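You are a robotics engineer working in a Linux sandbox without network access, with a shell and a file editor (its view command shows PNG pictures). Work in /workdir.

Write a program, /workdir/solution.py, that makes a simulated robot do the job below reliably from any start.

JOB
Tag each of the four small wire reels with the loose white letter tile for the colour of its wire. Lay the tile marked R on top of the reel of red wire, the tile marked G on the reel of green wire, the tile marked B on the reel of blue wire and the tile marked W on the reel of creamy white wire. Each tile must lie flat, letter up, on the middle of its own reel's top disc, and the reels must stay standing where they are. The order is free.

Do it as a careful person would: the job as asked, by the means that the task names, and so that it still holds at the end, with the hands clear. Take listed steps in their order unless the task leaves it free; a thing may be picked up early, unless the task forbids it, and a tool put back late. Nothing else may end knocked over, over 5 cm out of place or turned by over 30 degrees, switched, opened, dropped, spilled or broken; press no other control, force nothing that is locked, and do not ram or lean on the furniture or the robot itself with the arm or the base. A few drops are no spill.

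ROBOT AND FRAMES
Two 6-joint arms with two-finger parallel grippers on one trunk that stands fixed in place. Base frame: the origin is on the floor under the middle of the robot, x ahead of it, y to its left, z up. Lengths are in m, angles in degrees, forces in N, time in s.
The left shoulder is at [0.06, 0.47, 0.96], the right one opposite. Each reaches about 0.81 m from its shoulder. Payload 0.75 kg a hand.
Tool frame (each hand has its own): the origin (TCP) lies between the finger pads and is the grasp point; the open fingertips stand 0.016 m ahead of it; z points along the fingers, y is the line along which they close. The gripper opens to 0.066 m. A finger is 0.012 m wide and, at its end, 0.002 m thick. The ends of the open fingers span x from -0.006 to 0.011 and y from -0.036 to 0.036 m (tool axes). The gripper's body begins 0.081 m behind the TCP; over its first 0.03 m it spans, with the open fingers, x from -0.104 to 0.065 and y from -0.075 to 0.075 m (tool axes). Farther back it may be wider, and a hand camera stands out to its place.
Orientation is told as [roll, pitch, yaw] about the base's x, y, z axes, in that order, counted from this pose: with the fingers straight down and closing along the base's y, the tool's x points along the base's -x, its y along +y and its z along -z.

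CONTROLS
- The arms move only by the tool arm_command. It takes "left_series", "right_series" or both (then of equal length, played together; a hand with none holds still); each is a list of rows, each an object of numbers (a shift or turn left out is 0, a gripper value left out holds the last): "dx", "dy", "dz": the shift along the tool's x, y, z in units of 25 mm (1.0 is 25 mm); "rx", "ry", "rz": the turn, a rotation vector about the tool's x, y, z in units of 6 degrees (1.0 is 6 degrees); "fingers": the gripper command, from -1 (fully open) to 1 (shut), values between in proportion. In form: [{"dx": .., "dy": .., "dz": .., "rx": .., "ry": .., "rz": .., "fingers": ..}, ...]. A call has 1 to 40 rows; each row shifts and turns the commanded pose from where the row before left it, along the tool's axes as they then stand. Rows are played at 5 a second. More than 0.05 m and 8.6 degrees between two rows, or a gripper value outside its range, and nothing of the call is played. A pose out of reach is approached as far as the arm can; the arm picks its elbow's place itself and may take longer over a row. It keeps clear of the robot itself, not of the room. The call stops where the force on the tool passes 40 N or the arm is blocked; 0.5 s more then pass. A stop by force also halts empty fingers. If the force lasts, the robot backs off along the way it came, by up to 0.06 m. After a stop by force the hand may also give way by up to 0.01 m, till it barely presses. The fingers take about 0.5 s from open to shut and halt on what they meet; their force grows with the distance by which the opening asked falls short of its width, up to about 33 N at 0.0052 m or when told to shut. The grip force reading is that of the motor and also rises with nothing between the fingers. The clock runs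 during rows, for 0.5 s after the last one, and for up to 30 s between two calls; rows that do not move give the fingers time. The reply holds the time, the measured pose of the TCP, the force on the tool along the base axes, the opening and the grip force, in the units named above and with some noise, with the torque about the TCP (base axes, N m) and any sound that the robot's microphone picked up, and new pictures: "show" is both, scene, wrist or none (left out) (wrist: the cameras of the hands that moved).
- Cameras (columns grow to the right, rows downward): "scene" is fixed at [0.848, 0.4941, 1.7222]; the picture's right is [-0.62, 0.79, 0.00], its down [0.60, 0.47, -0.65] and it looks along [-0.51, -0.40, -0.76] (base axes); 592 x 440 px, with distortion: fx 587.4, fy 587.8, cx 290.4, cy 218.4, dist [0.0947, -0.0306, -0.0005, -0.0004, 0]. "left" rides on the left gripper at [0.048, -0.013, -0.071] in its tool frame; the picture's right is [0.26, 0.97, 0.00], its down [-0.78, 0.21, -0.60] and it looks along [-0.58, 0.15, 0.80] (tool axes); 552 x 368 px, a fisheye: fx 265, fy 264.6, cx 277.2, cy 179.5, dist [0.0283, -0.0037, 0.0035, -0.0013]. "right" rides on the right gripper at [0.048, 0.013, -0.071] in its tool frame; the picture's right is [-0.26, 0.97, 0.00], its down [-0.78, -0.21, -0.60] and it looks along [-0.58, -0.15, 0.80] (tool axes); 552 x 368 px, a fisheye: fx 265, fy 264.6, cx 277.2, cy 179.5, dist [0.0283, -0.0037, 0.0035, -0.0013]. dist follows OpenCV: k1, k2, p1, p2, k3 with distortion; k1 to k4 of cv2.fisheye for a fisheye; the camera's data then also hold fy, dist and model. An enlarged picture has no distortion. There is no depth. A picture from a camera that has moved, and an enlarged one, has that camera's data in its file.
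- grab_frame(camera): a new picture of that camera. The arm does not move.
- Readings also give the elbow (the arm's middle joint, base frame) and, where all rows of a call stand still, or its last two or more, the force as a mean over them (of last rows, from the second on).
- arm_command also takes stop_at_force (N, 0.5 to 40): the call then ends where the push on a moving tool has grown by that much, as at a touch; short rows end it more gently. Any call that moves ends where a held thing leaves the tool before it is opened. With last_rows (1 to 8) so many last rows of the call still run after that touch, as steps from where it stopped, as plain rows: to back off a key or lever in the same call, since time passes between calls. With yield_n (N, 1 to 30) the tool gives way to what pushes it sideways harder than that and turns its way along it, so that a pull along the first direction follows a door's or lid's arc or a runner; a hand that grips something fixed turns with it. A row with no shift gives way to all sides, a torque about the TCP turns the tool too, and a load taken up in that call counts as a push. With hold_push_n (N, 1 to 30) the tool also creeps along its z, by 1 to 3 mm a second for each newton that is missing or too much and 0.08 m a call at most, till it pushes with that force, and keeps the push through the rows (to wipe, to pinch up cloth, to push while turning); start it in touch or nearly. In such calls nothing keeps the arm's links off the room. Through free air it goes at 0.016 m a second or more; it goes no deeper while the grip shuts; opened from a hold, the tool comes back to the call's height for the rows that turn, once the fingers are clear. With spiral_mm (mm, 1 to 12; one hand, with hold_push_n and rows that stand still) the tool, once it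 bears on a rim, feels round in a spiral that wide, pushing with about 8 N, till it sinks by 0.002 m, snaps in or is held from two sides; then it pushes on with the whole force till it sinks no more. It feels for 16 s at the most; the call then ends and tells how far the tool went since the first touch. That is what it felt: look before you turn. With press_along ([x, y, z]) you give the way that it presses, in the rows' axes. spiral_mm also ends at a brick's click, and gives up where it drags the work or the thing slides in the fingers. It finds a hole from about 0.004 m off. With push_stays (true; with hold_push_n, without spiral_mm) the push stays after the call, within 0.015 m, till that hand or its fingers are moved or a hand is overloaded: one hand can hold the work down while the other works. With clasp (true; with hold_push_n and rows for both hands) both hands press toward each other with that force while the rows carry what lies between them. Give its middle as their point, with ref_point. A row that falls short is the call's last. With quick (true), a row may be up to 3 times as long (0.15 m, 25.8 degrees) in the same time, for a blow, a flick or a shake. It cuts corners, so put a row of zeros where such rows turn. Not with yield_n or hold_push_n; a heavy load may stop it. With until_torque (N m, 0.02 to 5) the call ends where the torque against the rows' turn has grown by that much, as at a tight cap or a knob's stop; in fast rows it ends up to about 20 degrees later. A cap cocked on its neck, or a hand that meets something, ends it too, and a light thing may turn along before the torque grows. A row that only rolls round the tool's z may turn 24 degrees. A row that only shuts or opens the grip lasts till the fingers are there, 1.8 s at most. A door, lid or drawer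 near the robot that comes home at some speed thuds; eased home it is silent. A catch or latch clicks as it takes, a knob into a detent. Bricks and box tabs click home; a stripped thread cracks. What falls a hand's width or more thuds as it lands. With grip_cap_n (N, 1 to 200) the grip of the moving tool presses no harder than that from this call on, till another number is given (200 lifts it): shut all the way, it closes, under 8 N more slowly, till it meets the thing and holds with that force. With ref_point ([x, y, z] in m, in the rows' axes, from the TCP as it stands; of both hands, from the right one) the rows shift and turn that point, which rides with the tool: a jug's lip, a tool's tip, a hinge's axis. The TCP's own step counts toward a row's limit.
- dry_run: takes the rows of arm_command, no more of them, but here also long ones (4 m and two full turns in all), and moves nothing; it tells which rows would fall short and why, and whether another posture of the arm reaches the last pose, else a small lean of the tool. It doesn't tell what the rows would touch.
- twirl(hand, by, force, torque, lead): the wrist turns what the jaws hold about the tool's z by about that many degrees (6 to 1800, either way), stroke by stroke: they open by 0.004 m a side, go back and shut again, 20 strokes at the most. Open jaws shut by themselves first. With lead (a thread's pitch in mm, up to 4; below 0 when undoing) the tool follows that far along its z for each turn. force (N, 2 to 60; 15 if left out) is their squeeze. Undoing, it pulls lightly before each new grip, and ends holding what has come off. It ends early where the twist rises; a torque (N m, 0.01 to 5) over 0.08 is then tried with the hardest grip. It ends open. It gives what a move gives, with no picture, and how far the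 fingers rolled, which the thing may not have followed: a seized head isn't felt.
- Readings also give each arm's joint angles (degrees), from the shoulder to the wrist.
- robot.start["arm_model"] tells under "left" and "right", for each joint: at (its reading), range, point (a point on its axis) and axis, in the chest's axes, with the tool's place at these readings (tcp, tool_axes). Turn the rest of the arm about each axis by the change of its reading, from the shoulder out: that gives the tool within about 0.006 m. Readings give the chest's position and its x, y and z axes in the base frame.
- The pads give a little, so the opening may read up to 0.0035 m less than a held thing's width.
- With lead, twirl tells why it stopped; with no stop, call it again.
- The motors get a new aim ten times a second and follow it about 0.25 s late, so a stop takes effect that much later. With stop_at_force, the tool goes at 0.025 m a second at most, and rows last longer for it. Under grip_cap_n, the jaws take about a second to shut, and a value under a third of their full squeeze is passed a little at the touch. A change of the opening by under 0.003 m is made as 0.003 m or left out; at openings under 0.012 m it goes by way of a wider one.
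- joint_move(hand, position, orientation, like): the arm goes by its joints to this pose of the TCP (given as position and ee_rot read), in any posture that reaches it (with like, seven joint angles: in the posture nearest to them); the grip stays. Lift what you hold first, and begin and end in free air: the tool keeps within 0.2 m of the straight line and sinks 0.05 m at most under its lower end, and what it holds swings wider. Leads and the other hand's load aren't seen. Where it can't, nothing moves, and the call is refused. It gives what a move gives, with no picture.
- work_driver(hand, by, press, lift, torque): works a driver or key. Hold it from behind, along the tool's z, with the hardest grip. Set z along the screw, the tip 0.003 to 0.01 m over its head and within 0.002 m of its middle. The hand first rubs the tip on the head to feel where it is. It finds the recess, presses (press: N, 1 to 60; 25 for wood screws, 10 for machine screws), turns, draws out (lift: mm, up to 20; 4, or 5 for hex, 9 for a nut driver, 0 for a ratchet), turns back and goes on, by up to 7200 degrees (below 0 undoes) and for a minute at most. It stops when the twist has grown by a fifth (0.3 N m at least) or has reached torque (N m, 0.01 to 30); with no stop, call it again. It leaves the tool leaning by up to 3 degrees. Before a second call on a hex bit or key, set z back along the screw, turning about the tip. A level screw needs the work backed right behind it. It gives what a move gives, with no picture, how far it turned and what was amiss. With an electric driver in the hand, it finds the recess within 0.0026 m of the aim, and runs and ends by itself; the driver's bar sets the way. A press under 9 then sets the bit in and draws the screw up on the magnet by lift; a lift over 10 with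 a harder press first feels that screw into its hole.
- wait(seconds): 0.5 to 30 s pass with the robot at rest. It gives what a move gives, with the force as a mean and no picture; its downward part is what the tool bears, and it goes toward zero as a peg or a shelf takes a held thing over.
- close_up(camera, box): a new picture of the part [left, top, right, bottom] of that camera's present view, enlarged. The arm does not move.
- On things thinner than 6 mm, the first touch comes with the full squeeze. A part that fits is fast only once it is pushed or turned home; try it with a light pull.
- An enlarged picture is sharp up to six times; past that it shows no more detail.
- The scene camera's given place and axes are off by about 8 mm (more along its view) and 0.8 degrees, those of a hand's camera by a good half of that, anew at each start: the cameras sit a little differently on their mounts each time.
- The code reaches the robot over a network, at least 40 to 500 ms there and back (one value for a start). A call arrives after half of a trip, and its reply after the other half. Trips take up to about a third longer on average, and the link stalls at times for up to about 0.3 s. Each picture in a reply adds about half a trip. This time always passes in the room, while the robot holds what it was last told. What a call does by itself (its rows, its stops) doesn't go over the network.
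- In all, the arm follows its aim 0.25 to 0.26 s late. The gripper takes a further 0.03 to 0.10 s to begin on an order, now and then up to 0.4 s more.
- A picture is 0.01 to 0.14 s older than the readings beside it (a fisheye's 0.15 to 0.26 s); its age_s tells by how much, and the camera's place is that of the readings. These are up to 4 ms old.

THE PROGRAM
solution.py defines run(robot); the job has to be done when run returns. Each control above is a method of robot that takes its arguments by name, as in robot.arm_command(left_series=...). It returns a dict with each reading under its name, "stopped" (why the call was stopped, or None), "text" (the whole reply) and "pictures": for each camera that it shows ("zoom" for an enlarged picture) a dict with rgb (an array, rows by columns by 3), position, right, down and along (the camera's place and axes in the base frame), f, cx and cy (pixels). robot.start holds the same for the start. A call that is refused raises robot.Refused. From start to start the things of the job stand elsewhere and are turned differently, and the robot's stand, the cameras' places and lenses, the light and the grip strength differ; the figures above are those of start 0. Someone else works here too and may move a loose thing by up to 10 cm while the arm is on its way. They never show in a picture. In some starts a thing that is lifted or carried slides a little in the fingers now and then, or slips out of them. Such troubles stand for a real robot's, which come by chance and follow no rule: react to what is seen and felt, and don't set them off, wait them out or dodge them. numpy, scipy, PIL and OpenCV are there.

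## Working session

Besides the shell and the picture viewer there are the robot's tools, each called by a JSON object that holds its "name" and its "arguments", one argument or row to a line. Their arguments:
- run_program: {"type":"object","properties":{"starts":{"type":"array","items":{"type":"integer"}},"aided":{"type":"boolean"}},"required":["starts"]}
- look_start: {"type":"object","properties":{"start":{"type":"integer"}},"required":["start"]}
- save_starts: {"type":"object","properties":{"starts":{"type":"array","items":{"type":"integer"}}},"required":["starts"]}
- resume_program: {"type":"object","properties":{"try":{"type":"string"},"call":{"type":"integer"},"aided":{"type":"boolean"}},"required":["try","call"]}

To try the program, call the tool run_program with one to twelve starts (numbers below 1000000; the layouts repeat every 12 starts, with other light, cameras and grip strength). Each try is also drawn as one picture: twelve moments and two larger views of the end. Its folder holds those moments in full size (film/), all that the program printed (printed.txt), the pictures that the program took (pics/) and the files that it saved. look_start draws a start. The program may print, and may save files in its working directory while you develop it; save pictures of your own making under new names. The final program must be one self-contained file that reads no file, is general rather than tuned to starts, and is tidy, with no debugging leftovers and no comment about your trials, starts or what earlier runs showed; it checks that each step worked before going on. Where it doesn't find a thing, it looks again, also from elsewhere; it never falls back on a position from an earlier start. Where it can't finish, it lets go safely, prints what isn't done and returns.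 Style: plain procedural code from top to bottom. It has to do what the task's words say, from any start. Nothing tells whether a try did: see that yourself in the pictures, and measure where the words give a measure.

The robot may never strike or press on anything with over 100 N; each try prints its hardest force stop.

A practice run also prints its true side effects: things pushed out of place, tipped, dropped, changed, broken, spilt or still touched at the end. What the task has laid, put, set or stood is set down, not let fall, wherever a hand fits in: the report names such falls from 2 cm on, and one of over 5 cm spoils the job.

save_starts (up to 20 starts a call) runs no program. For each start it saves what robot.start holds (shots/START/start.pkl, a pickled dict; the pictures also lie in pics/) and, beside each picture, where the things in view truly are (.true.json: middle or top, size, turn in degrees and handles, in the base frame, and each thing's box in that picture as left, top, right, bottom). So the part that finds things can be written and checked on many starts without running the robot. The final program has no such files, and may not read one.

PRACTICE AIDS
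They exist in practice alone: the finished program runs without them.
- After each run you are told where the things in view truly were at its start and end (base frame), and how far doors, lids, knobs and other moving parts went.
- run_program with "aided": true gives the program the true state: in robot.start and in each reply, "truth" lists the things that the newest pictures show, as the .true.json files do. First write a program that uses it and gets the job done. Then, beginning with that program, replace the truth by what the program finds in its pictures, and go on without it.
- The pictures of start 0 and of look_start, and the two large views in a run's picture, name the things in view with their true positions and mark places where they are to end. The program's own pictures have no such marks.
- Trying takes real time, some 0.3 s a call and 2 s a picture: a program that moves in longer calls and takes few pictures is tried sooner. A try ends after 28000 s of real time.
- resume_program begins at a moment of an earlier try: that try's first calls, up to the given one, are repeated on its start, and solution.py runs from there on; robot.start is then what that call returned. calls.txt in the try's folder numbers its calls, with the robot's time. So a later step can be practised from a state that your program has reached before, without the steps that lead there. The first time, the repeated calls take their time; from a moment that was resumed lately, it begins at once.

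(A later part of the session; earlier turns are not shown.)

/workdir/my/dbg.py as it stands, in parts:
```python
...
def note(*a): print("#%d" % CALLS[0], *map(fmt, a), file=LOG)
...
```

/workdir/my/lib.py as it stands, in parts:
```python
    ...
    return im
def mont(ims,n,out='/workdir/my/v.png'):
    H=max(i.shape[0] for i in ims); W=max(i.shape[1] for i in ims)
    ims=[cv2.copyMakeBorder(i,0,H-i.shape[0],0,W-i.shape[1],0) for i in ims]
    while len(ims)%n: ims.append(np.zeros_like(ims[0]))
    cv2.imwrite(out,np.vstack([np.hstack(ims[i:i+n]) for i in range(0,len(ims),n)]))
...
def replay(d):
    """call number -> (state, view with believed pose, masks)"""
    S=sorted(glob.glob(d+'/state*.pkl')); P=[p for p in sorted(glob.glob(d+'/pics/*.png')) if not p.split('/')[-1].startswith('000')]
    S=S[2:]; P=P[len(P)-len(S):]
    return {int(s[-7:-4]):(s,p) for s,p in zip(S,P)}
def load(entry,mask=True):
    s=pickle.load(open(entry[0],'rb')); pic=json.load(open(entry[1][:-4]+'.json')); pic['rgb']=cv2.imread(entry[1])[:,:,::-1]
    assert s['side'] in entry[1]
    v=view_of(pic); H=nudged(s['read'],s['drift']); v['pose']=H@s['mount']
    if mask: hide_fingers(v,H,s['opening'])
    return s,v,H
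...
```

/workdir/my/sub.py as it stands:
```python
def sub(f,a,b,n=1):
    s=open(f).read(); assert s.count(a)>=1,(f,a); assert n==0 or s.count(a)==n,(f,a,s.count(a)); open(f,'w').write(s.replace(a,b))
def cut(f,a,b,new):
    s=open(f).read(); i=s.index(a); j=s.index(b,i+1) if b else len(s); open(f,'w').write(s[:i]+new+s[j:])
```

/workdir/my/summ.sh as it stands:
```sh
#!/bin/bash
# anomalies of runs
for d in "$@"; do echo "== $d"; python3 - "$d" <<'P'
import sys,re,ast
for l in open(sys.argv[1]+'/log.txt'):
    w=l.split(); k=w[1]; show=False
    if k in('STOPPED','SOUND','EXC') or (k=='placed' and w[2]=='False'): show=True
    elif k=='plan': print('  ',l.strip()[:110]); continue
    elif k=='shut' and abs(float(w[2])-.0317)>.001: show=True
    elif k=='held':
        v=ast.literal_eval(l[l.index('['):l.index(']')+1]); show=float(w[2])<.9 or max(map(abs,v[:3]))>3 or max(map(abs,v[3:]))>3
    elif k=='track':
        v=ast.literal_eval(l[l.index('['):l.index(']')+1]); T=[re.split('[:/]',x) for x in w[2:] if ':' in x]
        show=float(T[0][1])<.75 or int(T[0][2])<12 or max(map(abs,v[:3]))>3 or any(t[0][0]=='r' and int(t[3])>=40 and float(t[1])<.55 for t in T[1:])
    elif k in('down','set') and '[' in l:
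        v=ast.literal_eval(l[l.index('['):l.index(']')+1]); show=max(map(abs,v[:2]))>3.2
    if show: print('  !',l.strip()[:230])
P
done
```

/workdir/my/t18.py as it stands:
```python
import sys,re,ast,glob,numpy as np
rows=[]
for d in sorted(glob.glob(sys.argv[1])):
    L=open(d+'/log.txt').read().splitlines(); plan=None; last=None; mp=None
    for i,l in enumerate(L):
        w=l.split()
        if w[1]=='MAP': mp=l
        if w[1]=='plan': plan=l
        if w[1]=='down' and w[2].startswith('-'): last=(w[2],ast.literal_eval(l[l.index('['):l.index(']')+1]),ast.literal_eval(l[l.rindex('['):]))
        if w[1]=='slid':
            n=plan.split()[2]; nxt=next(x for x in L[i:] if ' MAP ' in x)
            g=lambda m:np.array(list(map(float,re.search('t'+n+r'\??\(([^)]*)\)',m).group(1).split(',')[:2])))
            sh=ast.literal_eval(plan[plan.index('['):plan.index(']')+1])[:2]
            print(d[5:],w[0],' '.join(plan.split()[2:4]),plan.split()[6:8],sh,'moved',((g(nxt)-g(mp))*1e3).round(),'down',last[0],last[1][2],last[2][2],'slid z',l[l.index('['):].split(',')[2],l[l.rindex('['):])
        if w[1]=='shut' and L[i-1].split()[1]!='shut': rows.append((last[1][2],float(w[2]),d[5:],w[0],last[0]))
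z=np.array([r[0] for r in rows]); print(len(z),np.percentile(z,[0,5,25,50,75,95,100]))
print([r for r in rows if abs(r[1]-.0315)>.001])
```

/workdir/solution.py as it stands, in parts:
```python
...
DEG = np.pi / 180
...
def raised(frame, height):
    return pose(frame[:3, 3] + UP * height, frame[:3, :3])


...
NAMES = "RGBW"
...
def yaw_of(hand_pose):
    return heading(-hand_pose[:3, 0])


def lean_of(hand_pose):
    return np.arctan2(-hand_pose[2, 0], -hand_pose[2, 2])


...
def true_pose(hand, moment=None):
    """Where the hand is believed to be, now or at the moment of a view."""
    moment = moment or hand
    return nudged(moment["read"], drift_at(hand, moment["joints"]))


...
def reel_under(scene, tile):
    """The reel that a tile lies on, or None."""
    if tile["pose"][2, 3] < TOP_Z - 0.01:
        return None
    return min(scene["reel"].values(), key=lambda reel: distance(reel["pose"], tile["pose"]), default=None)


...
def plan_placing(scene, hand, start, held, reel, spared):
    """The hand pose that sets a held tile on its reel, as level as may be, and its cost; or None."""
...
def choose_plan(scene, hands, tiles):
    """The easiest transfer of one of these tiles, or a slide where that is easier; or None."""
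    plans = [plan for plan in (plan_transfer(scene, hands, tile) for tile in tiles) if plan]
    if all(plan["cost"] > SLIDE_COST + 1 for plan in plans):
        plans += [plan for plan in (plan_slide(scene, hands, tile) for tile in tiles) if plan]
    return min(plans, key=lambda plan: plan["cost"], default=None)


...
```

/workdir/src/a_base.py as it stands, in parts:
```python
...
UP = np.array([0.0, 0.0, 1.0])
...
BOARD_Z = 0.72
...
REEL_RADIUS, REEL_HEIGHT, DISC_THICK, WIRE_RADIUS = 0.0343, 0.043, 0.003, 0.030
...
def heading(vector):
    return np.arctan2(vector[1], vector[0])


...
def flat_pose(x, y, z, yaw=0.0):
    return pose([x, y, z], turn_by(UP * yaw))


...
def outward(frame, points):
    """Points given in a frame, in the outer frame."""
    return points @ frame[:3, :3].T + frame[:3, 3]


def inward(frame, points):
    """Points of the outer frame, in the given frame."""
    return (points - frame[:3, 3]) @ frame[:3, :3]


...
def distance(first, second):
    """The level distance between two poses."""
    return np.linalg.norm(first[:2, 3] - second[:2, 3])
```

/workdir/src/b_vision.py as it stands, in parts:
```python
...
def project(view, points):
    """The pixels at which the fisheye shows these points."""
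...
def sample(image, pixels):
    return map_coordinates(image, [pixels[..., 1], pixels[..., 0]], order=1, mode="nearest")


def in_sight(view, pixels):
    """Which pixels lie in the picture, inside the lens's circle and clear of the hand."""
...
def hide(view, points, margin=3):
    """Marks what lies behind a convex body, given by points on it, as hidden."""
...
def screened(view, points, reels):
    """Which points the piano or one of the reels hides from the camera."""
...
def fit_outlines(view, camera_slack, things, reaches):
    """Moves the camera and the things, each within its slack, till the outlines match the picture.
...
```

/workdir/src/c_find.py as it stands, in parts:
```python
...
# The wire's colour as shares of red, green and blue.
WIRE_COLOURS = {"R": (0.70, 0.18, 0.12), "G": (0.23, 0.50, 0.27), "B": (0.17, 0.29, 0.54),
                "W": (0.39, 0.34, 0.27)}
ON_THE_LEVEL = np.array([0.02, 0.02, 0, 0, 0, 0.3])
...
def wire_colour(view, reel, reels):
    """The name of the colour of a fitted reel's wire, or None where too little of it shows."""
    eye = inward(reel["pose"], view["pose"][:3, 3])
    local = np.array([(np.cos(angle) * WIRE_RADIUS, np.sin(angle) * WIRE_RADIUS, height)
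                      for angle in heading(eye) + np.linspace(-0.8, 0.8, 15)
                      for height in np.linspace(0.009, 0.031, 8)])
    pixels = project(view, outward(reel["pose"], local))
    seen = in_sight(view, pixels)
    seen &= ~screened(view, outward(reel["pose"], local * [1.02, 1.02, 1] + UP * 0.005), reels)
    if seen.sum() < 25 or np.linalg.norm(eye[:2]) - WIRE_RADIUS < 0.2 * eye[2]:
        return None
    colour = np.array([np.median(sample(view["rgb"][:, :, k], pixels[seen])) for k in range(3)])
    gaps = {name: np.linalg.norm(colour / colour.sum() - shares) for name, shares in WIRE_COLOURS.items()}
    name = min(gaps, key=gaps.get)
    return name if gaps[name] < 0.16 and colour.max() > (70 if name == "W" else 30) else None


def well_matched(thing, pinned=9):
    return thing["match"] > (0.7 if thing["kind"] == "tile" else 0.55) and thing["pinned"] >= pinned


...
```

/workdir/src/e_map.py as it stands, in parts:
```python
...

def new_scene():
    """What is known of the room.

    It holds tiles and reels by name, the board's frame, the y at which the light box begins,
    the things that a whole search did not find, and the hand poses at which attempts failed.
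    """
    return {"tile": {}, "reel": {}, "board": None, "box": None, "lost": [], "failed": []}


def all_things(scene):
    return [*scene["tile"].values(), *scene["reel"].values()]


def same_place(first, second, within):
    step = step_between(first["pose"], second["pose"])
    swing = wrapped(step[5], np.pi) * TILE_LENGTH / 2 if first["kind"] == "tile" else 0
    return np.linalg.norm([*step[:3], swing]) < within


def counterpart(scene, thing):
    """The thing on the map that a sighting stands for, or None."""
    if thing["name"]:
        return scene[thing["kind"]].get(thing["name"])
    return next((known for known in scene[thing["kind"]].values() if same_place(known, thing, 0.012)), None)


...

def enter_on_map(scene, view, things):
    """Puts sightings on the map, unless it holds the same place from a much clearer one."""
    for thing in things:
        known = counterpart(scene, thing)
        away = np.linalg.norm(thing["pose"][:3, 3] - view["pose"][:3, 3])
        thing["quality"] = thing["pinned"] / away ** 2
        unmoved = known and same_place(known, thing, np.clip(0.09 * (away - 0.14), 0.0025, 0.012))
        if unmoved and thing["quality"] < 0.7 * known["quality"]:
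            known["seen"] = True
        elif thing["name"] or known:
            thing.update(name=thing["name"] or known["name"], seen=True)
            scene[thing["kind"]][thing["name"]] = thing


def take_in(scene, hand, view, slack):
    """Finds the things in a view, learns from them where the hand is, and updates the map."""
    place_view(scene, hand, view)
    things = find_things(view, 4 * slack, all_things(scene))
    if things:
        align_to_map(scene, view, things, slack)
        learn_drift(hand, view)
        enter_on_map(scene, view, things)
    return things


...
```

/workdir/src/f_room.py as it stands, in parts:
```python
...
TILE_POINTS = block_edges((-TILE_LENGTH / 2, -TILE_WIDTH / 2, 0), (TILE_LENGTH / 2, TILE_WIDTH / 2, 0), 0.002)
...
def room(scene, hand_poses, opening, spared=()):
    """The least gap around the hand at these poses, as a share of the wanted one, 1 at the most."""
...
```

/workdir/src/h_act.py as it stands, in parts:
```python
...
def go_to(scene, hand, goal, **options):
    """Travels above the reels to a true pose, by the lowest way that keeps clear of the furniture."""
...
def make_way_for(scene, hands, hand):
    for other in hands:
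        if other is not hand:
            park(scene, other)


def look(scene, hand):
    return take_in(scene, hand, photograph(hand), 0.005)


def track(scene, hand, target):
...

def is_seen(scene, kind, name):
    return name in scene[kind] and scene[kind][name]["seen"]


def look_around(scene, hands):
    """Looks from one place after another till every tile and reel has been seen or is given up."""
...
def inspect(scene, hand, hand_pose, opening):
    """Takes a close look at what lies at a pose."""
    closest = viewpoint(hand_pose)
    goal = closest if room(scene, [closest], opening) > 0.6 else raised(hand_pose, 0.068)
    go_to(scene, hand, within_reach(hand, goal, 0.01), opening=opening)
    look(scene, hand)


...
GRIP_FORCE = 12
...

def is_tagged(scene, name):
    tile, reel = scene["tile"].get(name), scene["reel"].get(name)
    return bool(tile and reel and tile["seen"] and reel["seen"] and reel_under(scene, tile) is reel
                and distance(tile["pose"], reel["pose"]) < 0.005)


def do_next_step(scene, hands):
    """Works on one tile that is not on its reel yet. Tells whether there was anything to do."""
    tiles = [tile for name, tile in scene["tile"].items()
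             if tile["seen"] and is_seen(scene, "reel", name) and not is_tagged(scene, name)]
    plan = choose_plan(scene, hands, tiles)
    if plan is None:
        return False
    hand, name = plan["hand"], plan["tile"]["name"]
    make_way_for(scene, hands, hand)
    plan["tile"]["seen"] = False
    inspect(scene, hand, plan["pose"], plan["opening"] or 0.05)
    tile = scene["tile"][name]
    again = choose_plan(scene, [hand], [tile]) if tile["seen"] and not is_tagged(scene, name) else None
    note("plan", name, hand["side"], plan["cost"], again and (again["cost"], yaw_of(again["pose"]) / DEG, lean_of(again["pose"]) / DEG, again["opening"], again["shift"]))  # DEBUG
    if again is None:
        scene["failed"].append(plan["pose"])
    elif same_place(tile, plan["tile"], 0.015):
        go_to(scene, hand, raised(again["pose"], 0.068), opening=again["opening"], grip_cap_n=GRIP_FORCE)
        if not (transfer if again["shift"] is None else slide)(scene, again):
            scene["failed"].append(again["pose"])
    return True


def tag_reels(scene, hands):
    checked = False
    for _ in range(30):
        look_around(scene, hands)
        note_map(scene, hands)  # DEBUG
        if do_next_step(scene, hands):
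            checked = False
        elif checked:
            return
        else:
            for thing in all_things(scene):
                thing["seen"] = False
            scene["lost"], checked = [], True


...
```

```bash
cd /workdir; my/summ.sh runs/015_*; python3 my/t18.py 'runs/015_*'; grep MAP runs/015_start116/log.txt | cut -c1-200
```

```text
== runs/015_start114
   #22 plan B left 0.3183 (0.4194 0.09246 6 0.044 None)
   #56 plan W left 0.4755 (0.4751 9.752 12 0.044 None)
   #92 plan R right 1.904 (1.627 0.1297 12 0.04 None)
  ! #99 track tR:0.05/1/96 tG:1.00/0/30 rG:0.97/12/36 rR:0.97/10/36 [-0.5, 2.5, 0.4, -0.2, 0.1, 0.4]
  ! #99 placed False 0.0399
   #108 plan G left 7.036 (7.042 22.5 12 0 [0.0, 36.0, 0.0, 0.0, 0.0, 0.0])
   #136 plan G left 0.8397 (1.157 2.337 12 0.044 None)
   #172 plan R right 7.627 (7.503 -2.636 12 0.04 None)
  ! #192 held 1 0 0 [-0.1, 0.1, 0.8, 0.2, 7.1, -0.1] 7.37
== runs/015_start115
   #22 plan B left 3.01 (2.948 -0.8765 6 0.044 None)
   #56 plan W left 3.474 (3.547 9.418 12 0.044 None)
  ! #75 held 1 30 0 [-2.3, -0.5, -9.8, -4.7, 35.7, -0.7] 35.72
  ! #82 held 1 0 0 [-1.2, 0.2, -0.9, 0.2, 4.5, 0.1] 22.31
   #93 plan R right 7.629 (7.698 1.369 6 0.044 None)
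  ! #117 held 1 0 0 [-0.0, -0.0, -1.8, 0.1, 4.6, 0.1] 4.753
   #128 plan G left 8.773 (8.647 -22.5 20 0 [0.0, 36.0, 0.0, 0.0, 0.0, 0.0])
  ! #136 track tG:1.00/10/67 tB:1.00/9/47 rB:0.83/26/71 rG:0.99/34/76 [-0.0, -0.3, -0.1, 0.2, -0.0, 0.1]
  ! #138 track tG:1.00/11/68 tB:0.97/4/32 rB:0.82/21/57 rG:0.95/24/62 [-0.3, 0.2, 0.2, 0.1, 0.2, -0.0]
   #156 plan G left 0.9263 (0.9408 -0.6657 12 0.044 None)
== runs/015_start116
   #22 plan B left 2.361 (2.361 -0.1402 18 0.044 None)
   #58 plan W left 4.551 (4.643 25.55 18 0.04 None)
   #96 plan G left 7.981 (7.984 -45 20 0 [0.0, 36.0, 0.0, 0.0, 0.0, 0.0])
   #125 plan G right 2.674 (2.497 0.961 18 0.044 None)
   #159 plan R right 8.653 (8.618 -0 12 0 [-36.0, 0.0, 0.0, 0.0, 0.0, 0.0])
  ! #165 track tR:0.01/0/96 tG:1.00/18/55 rG:0.76/12/59 rR:0.94/43/101 [-0.2, -0.4, 1.3, 0.1, -0.4, 0.2]
   #173 plan R right 30.83 (30.52 -0 20 0 [-17.0, 17.0, 0.0, 0.0, 0.0, 0.0])
   #200 plan R right 10.52 (10.52 -0 20 0 [-64.7, 26.8, 0.0, 0.0, 0.0, 0.0])
   #232 plan R right 3.493 (3.525 79.44 12 0.044 None)
  ! #251 held 0.8933 -30 -0.02 [0.0, 0.8, 2.0, 0.4, -0.4, -0.0] 0.9601
015_start114 #126 G left ['22.5', '12'] [0.0, 36.0] moved [ 4. 32.] down -0.0025 -0.8 6.8 slid z  -0.8 [7.0, -12.9, -4.9]
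015_start115 #146 G left ['-22.5', '20'] [0.0, 36.0] moved [ 1. 33.] down -0.0025 -0.3 8.7 slid z  -0.0 [6.8, -14.6, -4.1]
015_start116 #114 G left ['-45', '20'] [0.0, 36.0] moved [ 1. 28.] down -0.0025 -0.1 6.3 slid z  -0.1 [7.6, -14.8, -6.0]
015_start116 #190 R right ['-0', '20'] [-17.0, 17.0] moved [-18.  23.] down -0.0025 -0.2 8.0 slid z  -0.4 [-3.6, -9.0, 9.6]
015_start116 #221 R right ['-0', '20'] [-64.7, 26.8] moved [-62.  26.] down -0.0025 -0.1 8.2 slid z  -0.1 [8.3, 7.8, -2.5]
12 [-1.4   -1.345 -1.15  -0.85  -0.725 -0.255 -0.2  ]
[]
#20 MAP tW(0.375,0.182,-154) tB(0.378,0.061,0) tG(0.378,0.007,1) tR(0.403,-0.143,-103) rW(0.383,0.300) rB(0.413,0.115) rG(0.392,-0.042) rR(0.383,-0.226) edge 0.336 box -0.286
#56 MAP tW(0.375,0.183,-154) tG(0.378,0.007,1) tR(0.403,-0.143,-103) tB(0.414,0.115,-1^) rW(0.383,0.300) rB(0.413,0.116) rG(0.392,-0.043) rR(0.383,-0.226) edge 0.336 box -0.286
#94 MAP tG(0.378,0.007,1) tR(0.403,-0.143,-103) tB(0.414,0.115,-2^) tW(0.385,0.299,-169^) rW(0.383,0.300) rB(0.413,0.116) rG(0.392,-0.043) rR(0.383,-0.226) edge 0.336 box -0.286
#122 MAP tG(0.379,0.035,2) tR(0.403,-0.143,-103) tB(0.413,0.115,-1^) tW(0.385,0.299,-169^) rW(0.383,0.300) rB(0.413,0.116) rG(0.392,-0.043) rR(0.383,-0.226) edge 0.336 box -0.286
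#157 MAP tR(0.403,-0.142,-103) tB(0.413,0.115,-1^) tW(0.385,0.299,-169^) tG(0.393,-0.042,2^) rW(0.383,0.300) rB(0.413,0.116) rG(0.392,-0.044) rR(0.383,-0.226) edge 0.336 box -0.286
#171 MAP tR(0.454,-0.182,-101) tB(0.413,0.115,-1^) tW(0.385,0.299,-169^) tG(0.393,-0.041,2^) rW(0.383,0.300) rB(0.413,0.116) rG(0.392,-0.044) rR(0.383,-0.227) edge 0.336 box -0.286
#198 MAP tR(0.436,-0.159,-101) tB(0.413,0.115,-1^) tW(0.385,0.299,-169^) tG(0.393,-0.041,1^) rW(0.383,0.300) rB(0.413,0.116) rG(0.392,-0.044) rR(0.383,-0.227) edge 0.336 box -0.286
#230 MAP tR(0.374,-0.133,-100) tB(0.413,0.115,-1^) tW(0.385,0.299,-169^) tG(0.393,-0.041,1^) rW(0.392,-0.044) rB(0.413,0.116) rG(0.392,-0.044) rR(0.383,-0.227) edge 0.336 box -0.286
#264 MAP tB(0.413,0.115,-1^) tW(0.385,0.299,-169^) tG(0.393,-0.041,2^) tR(0.383,-0.226,-161^) rW(0.392,-0.044) rB(0.413,0.116) rG(0.392,-0.044) rR(0.383,-0.227) edge 0.336 box -0.286
#279 MAP tB(0.413,0.115,-1^) tW(0.385,0.299,-169^) tG(0.393,-0.042,2^) tR(0.383,-0.226,-161^) rW(0.383,0.300) rB(0.413,0.116) rG(0.392,-0.044) rR(0.383,-0.227) edge 0.336 box -0.286
```

View /workdir/runs/015_start116/film.png

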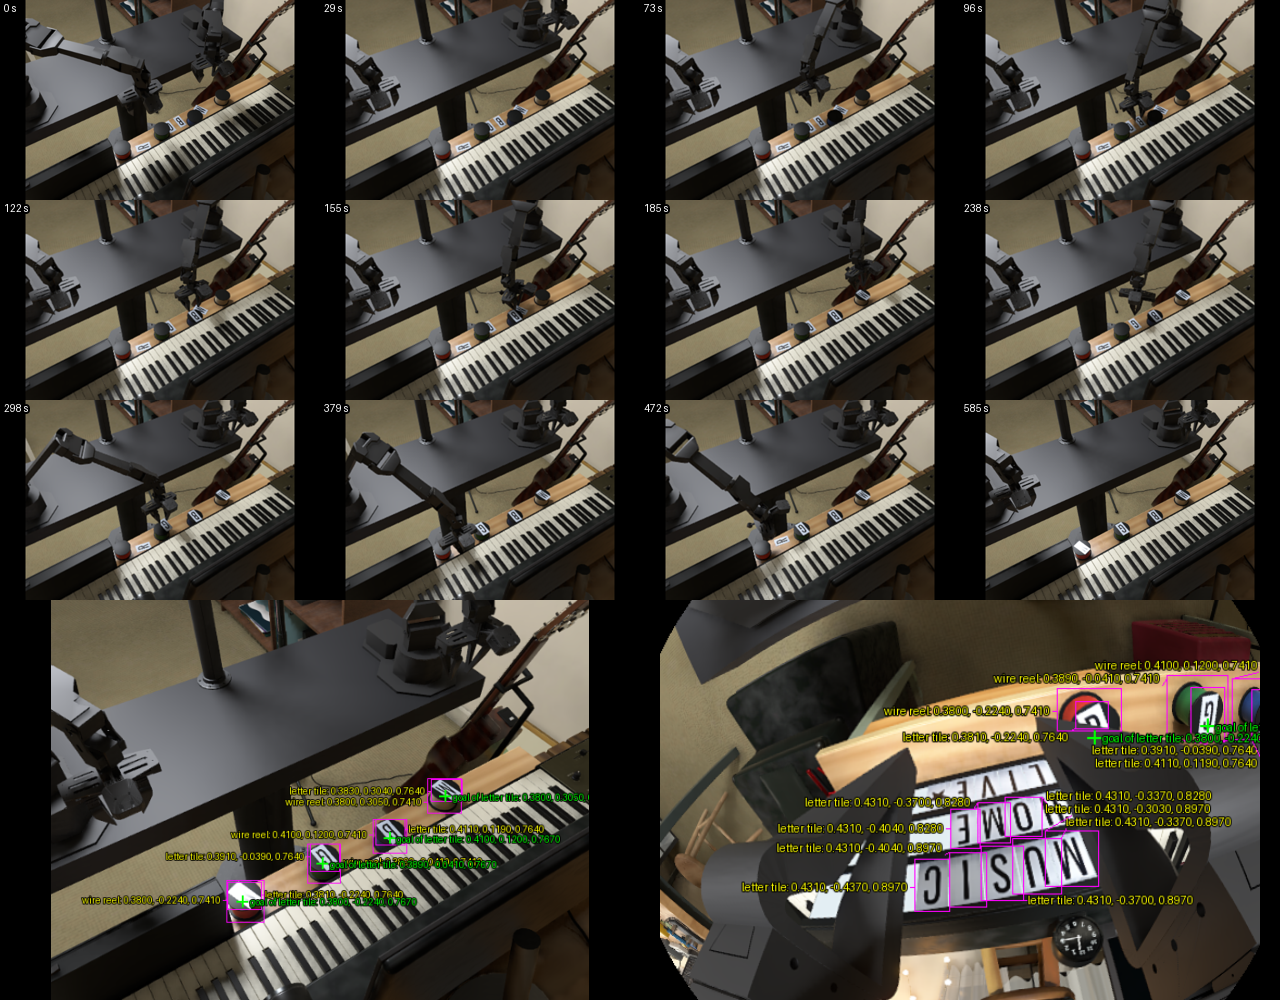

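```bash
cd /workdir; cat > my/t24.py <<'E'
import sys; sys.path.insert(0,'/workdir/my')
from lib import *
import re
def colour(view,reel,reels):
    eye = inward(reel["pose"], view["pose"][:3, 3])
    local = np.array([(np.cos(angle) * WIRE_RADIUS, np.sin(angle) * WIRE_RADIUS, height)
                      for angle in heading(eye) + np.linspace(-0.8, 0.8, 15) for height in np.linspace(0.009, 0.031, 8)])
    pixels = project(view, outward(reel["pose"], local))
    seen = in_sight(view, pixels)
    seen &= ~screened(view, outward(reel["pose"], local * [1.02, 1.02, 1] + UP * 0.005), reels)
    if seen.sum() < 25 or np.linalg.norm(eye[:2]) - WIRE_RADIUS < 0.2 * eye[2]: return None
    c=np.array([np.median(sample(view["rgb"][:, :, k], pixels[seen])) for k in range(3)])
    return c,seen.sum(),(np.linalg.norm(eye[:2]) - WIRE_RADIUS)/eye[2],np.linalg.norm(eye)
out=[]
for d in sys.argv[2:]:
    R=replay(d); log=open(d+'/log.txt').read().splitlines(); m=next(l for l in log if ' MAP ' in l)
    reels=[dict(kind='reel',name=n,pose=flat_pose(float(x),float(y),BOARD_Z)) for n,x,y in re.findall(r'r(\w)\(([-\d.]+),([-\d.]+)\)',m)]
    looks=[int(l.split()[0][1:]) for l in log if l.split()[1]=='look']; looks=[c for c in looks if c in R and c>20][:40]
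    for c in looks:
        s,v,H=load(R[c])
        if s['held'] is not None: hide(v,outward(H@s['held'],TILE_POINTS))
        T=[dict(r,slack=ON_THE_LEVEL/10) for r in reels]; fit_outlines(v,np.array([.005]*3+[.02]*3),T,[.006,.004,.003,.002,.001,.001])
        T=[t for t in T if well_matched(t)]
        for t in T:
            k=colour(v,t,T)
            if k: out.append((d,c,s['side'],t['name'],wire_colour(v,t,T),*k))
pickle.dump(out,open(sys.argv[1],'wb'))
E
export OMP_NUM_THREADS=1 OPENBLAS_NUM_THREADS=1; python3 my/t24.py my/c1.pkl runs/013_* & python3 my/t24.py my/c2.pkl runs/014_* runs/015_*; wait
python3 - <<'E'
import pickle,numpy as np
np.set_printoptions(precision=2,suppress=True,linewidth=200)
O=pickle.load(open('my/c1.pkl','rb'))+pickle.load(open('my/c2.pkl','rb'))
for n in 'RGBW':
    C=np.array([o[5] for o in O if o[3]==n]); S=C/C.sum(1,keepdims=True)
    print(n,len(C),'none',sum(o[4] is None for o in O if o[3]==n)); print(np.c_[np.percentile(S,[0,2,50,98,100],axis=0),np.percentile(C.max(1),[0,2,50,98,100])])
for o in O:
    if o[4] and o[4]!=o[3]: print(o[:5],o[5],o[5]/o[5].sum(),o[6],round(o[7],2),round(o[8],2))
E
```

```text
R 254 none 0
[[  0.57   0.18   0.08  81.34]
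 [  0.6    0.19   0.1  106.31]
 [  0.67   0.2    0.13 170.12]
 [  0.7    0.23   0.18 224.06]
 [  0.73   0.24   0.19 237.54]]
G 395 none 1
[[  0.21   0.42   0.2   43.87]
 [  0.22   0.44   0.23  52.8 ]
 [  0.25   0.48   0.27  99.45]
 [  0.31   0.5    0.31 130.96]
 [  0.34   0.51   0.32 144.17]]
B 391 none 12
[[  0.17   0.29   0.35  49.73]
 [  0.18   0.29   0.41  56.74]
 [  0.21   0.3    0.49 107.77]
 [  0.27   0.32   0.53 138.09]
 [  0.33   0.33   0.54 173.59]]
W 285 none 0
[[  0.35   0.33   0.24 132.21]
 [  0.35   0.34   0.26 147.39]
 [  0.38   0.34   0.28 194.16]
 [  0.41   0.35   0.31 232.31]
 [  0.42   0.35   0.31 253.55]]
('runs/013_start96', 129, 'left', 'B', 'W') [69.78 75.56 92.91] [0.29 0.32 0.39] 33 0.29 0.15
('runs/014_start108', 167, 'left', 'B', 'W') [76.12 74.6  83.88] [0.32 0.32 0.36] 26 0.27 0.16
('runs/015_start116', 200, 'right', 'G', 'W') [58.11 75.5  43.23] [0.33 0.43 0.24] 32 0.65 0.19
```

```bash
cd /workdir; python3 - <<'E'
exec(open('my/sub.py').read())
sub('src/c_find.py','''{"R": (0.70, 0.18, 0.12), "G": (0.23, 0.50, 0.27), "B": (0.17, 0.29, 0.54),
                "W": (0.39, 0.34, 0.27)}''','''{"R": (0.67, 0.20, 0.13), "G": (0.25, 0.48, 0.27), "B": (0.21, 0.30, 0.49),
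                "W": (0.38, 0.34, 0.28)}''')
sub('src/c_find.py','''    name = min(gaps, key=gaps.get)
    return name if gaps[name] < 0.16 and colour.max() > (70 if name == "W" else 30) else None''','''    name, rival = sorted(gaps, key=gaps.get)[:2]
    clear = gaps[name] < min(0.16, 0.6 * gaps[rival]) and colour.max() > (95 if name == "W" else 30)
    return name if clear else None''')
cut('src/e_map.py','def new_scene(','def all_things(','''def new_scene():
    """What is known of the room.

    It holds tiles and reels by name, each reading of a wire's colour with its place, the board's
    frame, the y at which the light box begins, the things that a whole search did not find, and
    the hand poses at which attempts failed.
    """
    return {"tile": {}, "reel": {}, "colours": [], "board": None, "box": None, "lost": [], "failed": []}


''')
cut('src/e_map.py','def enter_on_map(','def take_in(','''def usual_colour(scene, reel):
    """Records a reel's colour, and gives the one that was read most often at its place."""
    if reel["name"]:
        scene["colours"].append((reel["name"], reel["pose"]))
    names = [name for name, place in scene["colours"] if distance(place, reel["pose"]) < 0.025]
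    return max(names, key=names.count, default=None)


def enter_on_map(scene, view, things):
    """Puts sightings on the map, unless it holds the same place from a much clearer one."""
    for thing in things:
        kind = thing["kind"]
        if kind == "reel":
            thing["name"] = usual_colour(scene, thing)
        known = counterpart(scene, thing)
        away = np.linalg.norm(thing["pose"][:3, 3] - view["pose"][:3, 3])
        thing["quality"] = thing["pinned"] / away ** 2
        unmoved = known and same_place(known, thing, np.clip(0.09 * (away - 0.14), 0.0025, 0.012))
        if unmoved and thing["quality"] < 0.7 * known["quality"]:
            known["seen"] = True
        elif thing["name"] or known:
            thing.update(name=thing["name"] or known["name"], seen=True)
            scene[kind] = {name: other for name, other in scene[kind].items() if not same_place(other, thing, 0.012)}
            scene[kind][thing["name"]] = thing


''')
E
grep -n 'scene\["tile"\]\[\|scene\["reel"\]\[' src/*.py
```

```text
src/g_plan.py:107:                total += plan_placing(scene, hand, grasp, held, scene["reel"][tile["name"]], [tile])[1]
src/h_act.py:175:    return distance(scene["tile"][tile["name"]]["pose"], tile["pose"]) > np.linalg.norm(plan["shift"]) / 2
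src/h_act.py:201:    del scene["tile"][tile["name"]]
src/h_act.py:238:        reel, held, start = scene["reel"][name], hand["held"], true_pose(hand)
src/h_act.py:270:    scene["tile"][name] = dict(tile, pose=lies, seen=False, quality=0)
src/h_act.py:295:    tile = scene["tile"][name]
```

```bash
cd /workdir; python3 - <<'E'
exec(open('my/sub.py').read())
f='src/h_act.py'
sub(f,'''def is_seen(scene, kind, name):
    return name in scene[kind] and scene[kind][name]["seen"]


''','')
sub('src/e_map.py','''def same_place(''','''def is_seen(scene, kind, name):
    return name in scene[kind] and scene[kind][name]["seen"]


def same_place(''')
sub(f,'''    return distance(scene["tile"][tile["name"]]["pose"], tile["pose"]) > np.linalg.norm(plan["shift"]) / 2''','''    return distance(scene["tile"].get(tile["name"], tile)["pose"], tile["pose"]) > np.linalg.norm(plan["shift"]) / 2''')
sub(f,'''        look(scene, hand)
        reel, held, start = scene["reel"][name], hand["held"], true_pose(hand)
        goal = plan_placing(scene, hand, start, held, reel, [])[0] if reel["seen"] else None
''','''        look(scene, hand)
        reel, held, start = scene["reel"].get(name), hand["held"], true_pose(hand)
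        goal = plan_placing(scene, hand, start, held, reel, [])[0] if is_seen(scene, "reel", name) else None
''')
cut(f,'def is_tagged(','def tag_reels(','''def is_tagged(scene, name):
    tile, reel = scene["tile"].get(name), scene["reel"].get(name)
    return (is_seen(scene, "tile", name) and is_seen(scene, "reel", name) and reel_under(scene, tile) is reel
            and distance(tile["pose"], reel["pose"]) < 0.005)


def waiting(scene, names):
    """Those of the named tiles that have been found, like their reels, but do not lie on them yet."""
    return [scene["tile"][name] for name in names
            if is_seen(scene, "tile", name) and is_seen(scene, "reel", name) and not is_tagged(scene, name)]


def do_next_step(scene, hands):
    """Works on one tile that is not on its reel yet. Tells whether there was anything to do."""
    draft = choose_plan(scene, hands, waiting(scene, NAMES))
    if draft is None:
        return False
    hand = draft["hand"]
    make_way_for(scene, hands, hand)
    draft["tile"]["seen"] = False
    inspect(scene, hand, draft["pose"], draft["opening"] or 0.05)
    plan = choose_plan(scene, [hand], waiting(scene, [draft["tile"]["name"]]))
    note("plan", draft["tile"]["name"], hand["side"], draft["cost"], plan and (plan["cost"], yaw_of(plan["pose"]) / DEG, lean_of(plan["pose"]) / DEG, plan["opening"], plan["shift"]))  # DEBUG
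    if plan is None:
        scene["failed"].append(draft["pose"])
    elif same_place(plan["tile"], draft["tile"], 0.015):
        go_to(scene, hand, raised(plan["pose"], 0.068), opening=plan["opening"], grip_cap_n=GRIP_FORCE)
        if not (transfer if plan["shift"] is None else slide)(scene, plan):
            scene["failed"].append(plan["pose"])
    return True


''')
E
my/build.sh my/dbg.py; python3 -m pyflakes solution.py 2>&1 | head
```

```text
built 1575 lines
python3.13: No module named pyflakes
```

{"name": "run_program", "arguments": {
  "starts": [120,121,122,123,124,125,126,127,128,129,130,131]
}}

```text
start 120: the program ran to its end; ended at 418 s after 201 calls; force stops 0; side effects: none; picture: runs/016_start120/film.png
truly, at the start (base frame, m): letter tile middle [0.38, -0.12, 0.721], turned -90.0 degrees; wire reel middle [0.38, -0.204, 0.741], turned 177.0 degrees; letter tile middle [0.375, 0.01, 0.721], turned -90.0 degrees; wire reel middle [0.392, -0.047, 0.741], turned -167.0 degrees; letter tile middle [0.375, 0.065, 0.721], turned -90.0 degrees; wire reel middle [0.41, 0.12, 0.741], turned -90.0 degrees; letter tile middle [0.389, 0.184, 0.721], turned 134.0 degrees; wire reel middle [0.375, 0.281, 0.741], turned -98.0 degrees; piano great f key middle [0.546, 0.182, 0.819], turned to -0.0 degrees (shut 0.0, open 3.0); piano great e key middle [0.547, 0.201, 0.819], turned to -0.0 degrees (shut 0.0, open 3.0); piano great g key middle [0.547, 0.157, 0.819], turned to -0.0 degrees (shut 0.0, open 3.0); piano great d key middle [0.549, 0.227, 0.819], turned to -0.0 degrees (shut 0.0, open 3.0); piano great a key middle [0.547, 0.132, 0.819], turned to -0.0 degrees (shut 0.0, open 3.0); piano great c key middle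 [0.547, 0.253, 0.819], turned to -0.0 degrees (shut 0.0, open 3.0); piano contra b key middle [0.546, 0.271, 0.819], turned to -0.0 degrees (shut 0.0, open 3.0); piano great b key middle [0.546, 0.107, 0.819], turned to -0.0 degrees (shut 0.0, open 3.0)
truly, at the end (base frame, m): letter tile middle [0.382, -0.206, 0.764], turned -91.0 degrees; wire reel middle [0.38, -0.204, 0.741], turned 177.0 degrees; letter tile middle [0.394, -0.049, 0.764], turned -91.0 degrees; wire reel middle [0.392, -0.047, 0.741], turned -167.0 degrees; letter tile middle [0.411, 0.12, 0.764], turned -89.0 degrees; wire reel middle [0.41, 0.12, 0.741], turned -90.0 degrees; letter tile middle [0.375, 0.281, 0.764], turned 119.0 degrees; wire reel middle [0.375, 0.281, 0.741], turned -98.0 degrees; letter tile middle [0.431, -0.37, 0.897], turned -90.0 degrees; letter tile middle [0.431, -0.337, 0.897], turned -90.0 degrees; letter tile middle [0.431, -0.404, 0.897], turned -90.0 degrees; letter tile middle [0.431, -0.303, 0.897], turned -90.0 degrees; letter tile middle [0.431, -0.437, 0.897], turned -90.0 degrees; letter tile middle [0.431, -0.37, 0.828], turned -90.0 degrees; letter tile middle [0.431, -0.337, 0.828], turned -90.0 degrees; letter tile middle [0.431, -0.404, 0.828], turned -90.0 degrees
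truly, parts that move: piano great f key turns from 0 (shut) to 3 (open) degrees: -0 at the start, -0 to -0 on the way, -0 at the end; piano great e key turns from 0 (shut) to 3 (open) degrees: -0 at the start, -0 to -0 on the way, -0 at the end; piano great g key turns from 0 (shut) to 3 (open) degrees: -0 at the start, -0 to -0 on the way, -0 at the end; piano great d key turns from 0 (shut) to 3 (open) degrees: -0 at the start, -0 to -0 on the way, -0 at the end; piano great a key turns from 0 (shut) to 3 (open) degrees: -0 at the start, -0 to -0 on the way, -0 at the end; piano great c key turns from 0 (shut) to 3 (open) degrees: -0 at the start, -0 to -0 on the way, -0 at the end; piano contra b key turns from 0 (shut) to 3 (open) degrees: -0 at the start, -0 to -0 on the way, -0 at the end; piano great b key turns from 0 (shut) to 3 (open) degrees: -0 at the start, -0 to -0 on the way, -0 at the end
All four reels are tagged.

start 121: the program ran to its end; ended at 827 s after 333 calls; force stops 0; side effects: none; picture: runs/016_start121/film.png
truly, at the start (base frame, m): letter tile middle [0.33, -0.07, 0.721], turned -90.0 degrees; wire reel middle [0.332, -0.16, 0.741], turned 50.0 degrees; letter tile middle [0.325, 0.06, 0.721], turned -90.0 degrees; wire reel middle [0.368, -0.01, 0.741], turned -83.0 degrees; letter tile middle [0.307, 0.148, 0.721], turned -168.0 degrees; wire reel middle [0.378, 0.175, 0.741], turned -178.0 degrees; letter tile middle [0.32, 0.238, 0.721], turned 40.0 degrees; wire reel middle [0.378, 0.361, 0.741], turned -162.0 degrees; piano great c key middle [0.497, 0.303, 0.819], turned to -0.0 degrees (shut 0.0, open 3.0); piano contra b key middle [0.496, 0.321, 0.819], turned to -0.0 degrees (shut 0.0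, open 3.0); piano great d key middle [0.499, 0.277, 0.819], turned to -0.0 degrees (shut 0.0, open 3.0); piano contra a key middle [0.497, 0.347, 0.819], turned to -0.0 degrees (shut 0.0, open 3.0); piano great e key middle [0.497, 0.251, 0.819], turned to -0.0 degrees (shut 0.0, open 3.0); piano great c sharp key middle [0.533, 0.291, 0.827], turned to -0.0 degrees (shut 0.0, open 3.0); piano great f key middle [0.496, 0.232, 0.819], turned to -0.0 degrees (shut 0.0, open 3.0); piano contra a sharp key middle [0.533, 0.332, 0.827], turned to -0.0 degrees (shut 0.0, open 3.0)
truly, at the end (base frame, m): letter tile middle [0.333, -0.16, 0.764], turned -90.0 degrees; wire reel middle [0.332, -0.16, 0.741], turned 50.0 degrees; letter tile middle [0.369, -0.01, 0.764], turned -90.0 degrees; wire reel middle [0.368, -0.01, 0.741], turned -83.0 degrees; letter tile middle [0.379, 0.175, 0.764], turned -107.0 degrees; wire reel middle [0.378, 0.175, 0.741], turned -178.0 degrees; letter tile middle [0.367, 0.299, 0.721], turned -116.0 degrees; wire reel middle [0.378, 0.361, 0.741], turned -162.0 degrees; letter tile middle [0.381, -0.354, 0.897], turned -90.0 degrees; letter tile middle [0.381, -0.387, 0.897], turned -90.0 degrees; letter tile middle [0.381, -0.32, 0.897], turned -90.0 degrees; letter tile middle [0.381, -0.287, 0.897], turned -90.0 degrees; letter tile middle [0.381, -0.253, 0.897], turned -90.0 degrees; letter tile middle [0.381, -0.354, 0.828], turned -90.0 degrees; letter tile middle [0.381, -0.32, 0.828], turned -90.0 degrees; light box middle [0.395, -0.383, 0.829], turned -90.0 degrees
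truly, parts that move: piano great c key turns from 0 (shut) to 3 (open) degrees: -0 at the start, -0 to -0 on the way, -0 at the end; piano contra b key turns from 0 (shut) to 3 (open) degrees: -0 at the start, -0 to -0 on the way, -0 at the end; piano great d key turns from 0 (shut) to 3 (open) degrees: -0 at the start, -0 to -0 on the way, -0 at the end; piano contra a key turns from 0 (shut) to 3 (open) degrees: -0 at the start, -0 to -0 on the way, -0 at the end; piano great e key turns from 0 (shut) to 3 (open) degrees: -0 at the start, -0 to -0 on the way, -0 at the end; piano great c sharp key turns from 0 (shut) to 3 (open) degrees: -0 at the start, -0 to -0 on the way, -0 at the end; piano great f key turns from 0 (shut) to 3 (open) degrees: -0 at the start, -0 to -0 on the way, -0 at the end; piano contra a sharp key turns from 0 (shut) to 3 (open) degrees: -0 at the start, -0 to -0 on the way, -0 at the end
Not on their reels: tiles W

start 122: the program ran to its end; ended at 418 s after 196 calls; force stops 0; side effects: none; picture: runs/016_start122/film.png
truly, at the start (base frame, m): letter tile middle [0.43, -0.12, 0.721], turned -90.0 degrees; wire reel middle [0.483, -0.205, 0.741], turned 175.0 degrees; letter tile middle [0.425, 0.01, 0.721], turned -90.0 degrees; wire reel middle [0.447, -0.05, 0.741], turned -67.0 degrees; letter tile middle [0.425, 0.065, 0.721], turned -90.0 degrees; wire reel middle [0.46, 0.12, 0.741], turned -90.0 degrees; letter tile middle [0.446, 0.194, 0.721], turned 38.0 degrees; wire reel middle [0.429, 0.293, 0.741], turned -69.0 degrees; piano contra b key middle [0.596, 0.271, 0.819], turned to -0.0 degrees (shut 0.0, open 3.0); piano contra a key middle [0.597, 0.297, 0.819], turned to -0.0 degrees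 (shut 0.0, open 3.0); piano contra g key middle [0.597, 0.322, 0.819], turned to -0.0 degrees (shut 0.0, open 3.0); piano great c key middle [0.597, 0.253, 0.819], turned to -0.0 degrees (shut 0.0, open 3.0); piano contra f key middle [0.596, 0.347, 0.819], turned to -0.0 degrees (shut 0.0, open 3.0); piano great d key middle [0.599, 0.227, 0.819], turned to -0.0 degrees (shut 0.0, open 3.0); piano contra e key middle [0.597, 0.366, 0.819], turned to -0.0 degrees (shut 0.0, open 3.0); piano great e key middle [0.597, 0.201, 0.819], turned to -0.0 degrees (shut 0.0, open 3.0)
truly, at the end (base frame, m): letter tile middle [0.484, -0.204, 0.764], turned -106.0 degrees; wire reel middle [0.483, -0.205, 0.741], turned 175.0 degrees; letter tile middle [0.448, -0.051, 0.764], turned -90.0 degrees; wire reel middle [0.447, -0.05, 0.741], turned -67.0 degrees; letter tile middle [0.462, 0.119, 0.764], turned -90.0 degrees; wire reel middle [0.46, 0.12, 0.741], turned -90.0 degrees; letter tile middle [0.428, 0.292, 0.764], turned 54.0 degrees; wire reel middle [0.429, 0.293, 0.741], turned -69.0 degrees; letter tile middle [0.481, -0.37, 0.897], turned -90.0 degrees; letter tile middle [0.481, -0.337, 0.897], turned -90.0 degrees; letter tile middle [0.481, -0.404, 0.897], turned -90.0 degrees; letter tile middle [0.481, -0.303, 0.897], turned -90.0 degrees; letter tile middle [0.481, -0.437, 0.897], turned -90.0 degrees; letter tile middle [0.481, -0.37, 0.828], turned -90.0 degrees; letter tile middle [0.481, -0.337, 0.828], turned -90.0 degrees; letter tile middle [0.481, -0.404, 0.828], turned -90.0 degrees
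truly, parts that move: piano contra b key turns from 0 (shut) to 3 (open) degrees: -0 at the start, -0 to -0 on the way, -0 at the end; piano contra a key turns from 0 (shut) to 3 (open) degrees: -0 at the start, -0 to -0 on the way, -0 at the end; piano contra g key turns from 0 (shut) to 3 (open) degrees: -0 at the start, -0 to -0 on the way, -0 at the end; piano great c key turns from 0 (shut) to 3 (open) degrees: -0 at the start, -0 to -0 on the way, -0 at the end; piano contra f key turns from 0 (shut) to 3 (open) degrees: -0 at the start, -0 to -0 on the way, -0 at the end; piano great d key turns from 0 (shut) to 3 (open) degrees: -0 at the start, -0 to -0 on the way, -0 at the end; piano contra e key turns from 0 (shut) to 3 (open) degrees: -0 at the start, -0 to -0 on the way, -0 at the end; piano great e key turns from 0 (shut) to 3 (open) degrees: -0 at the start, -0 to -0 on the way, -0 at the end
All four reels are tagged.

start 123: the program ran to its end; ended at 507 s after 242 calls; force stops 0; side effects: none; picture: runs/016_start123/film.png
truly, at the start (base frame, m): letter tile middle [0.426, -0.135, 0.721], turned -99.0 degrees; wire reel middle [0.4, -0.216, 0.741], turned -152.0 degrees; letter tile middle [0.36, -0.009, 0.721], turned 2.0 degrees; wire reel middle [0.433, -0.054, 0.741], turned 105.0 degrees; letter tile middle [0.375, 0.065, 0.721], turned -90.0 degrees; wire reel middle [0.383, 0.128, 0.741], turned 90.0 degrees; letter tile middle [0.397, 0.2, 0.721], turned -49.0 degrees; wire reel middle [0.385, 0.306, 0.741], turned -27.0 degrees; letter tile middle [0.432, -0.303, 0.897], turned -90.0 degrees; piano middle e key middle [0.547, -0.128, 0.819], turned to -0.0 degrees (shut 0.0, open 3.0); piano middle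 f key middle [0.546, -0.147, 0.819], turned to -0.0 degrees (shut 0.0, open 3.0); piano middle d key middle [0.549, -0.102, 0.819], turned to -0.0 degrees (shut 0.0, open 3.0); piano middle g key middle [0.547, -0.172, 0.819], turned to -0.0 degrees (shut 0.0, open 3.0); piano great g key middle [0.547, 0.157, 0.819], turned to -0.0 degrees (shut 0.0, open 3.0); piano middle c key middle [0.547, -0.077, 0.819], turned to -0.0 degrees (shut 0.0, open 3.0); piano great f key middle [0.546, 0.182, 0.819], turned to -0.0 degrees (shut 0.0, open 3.0)
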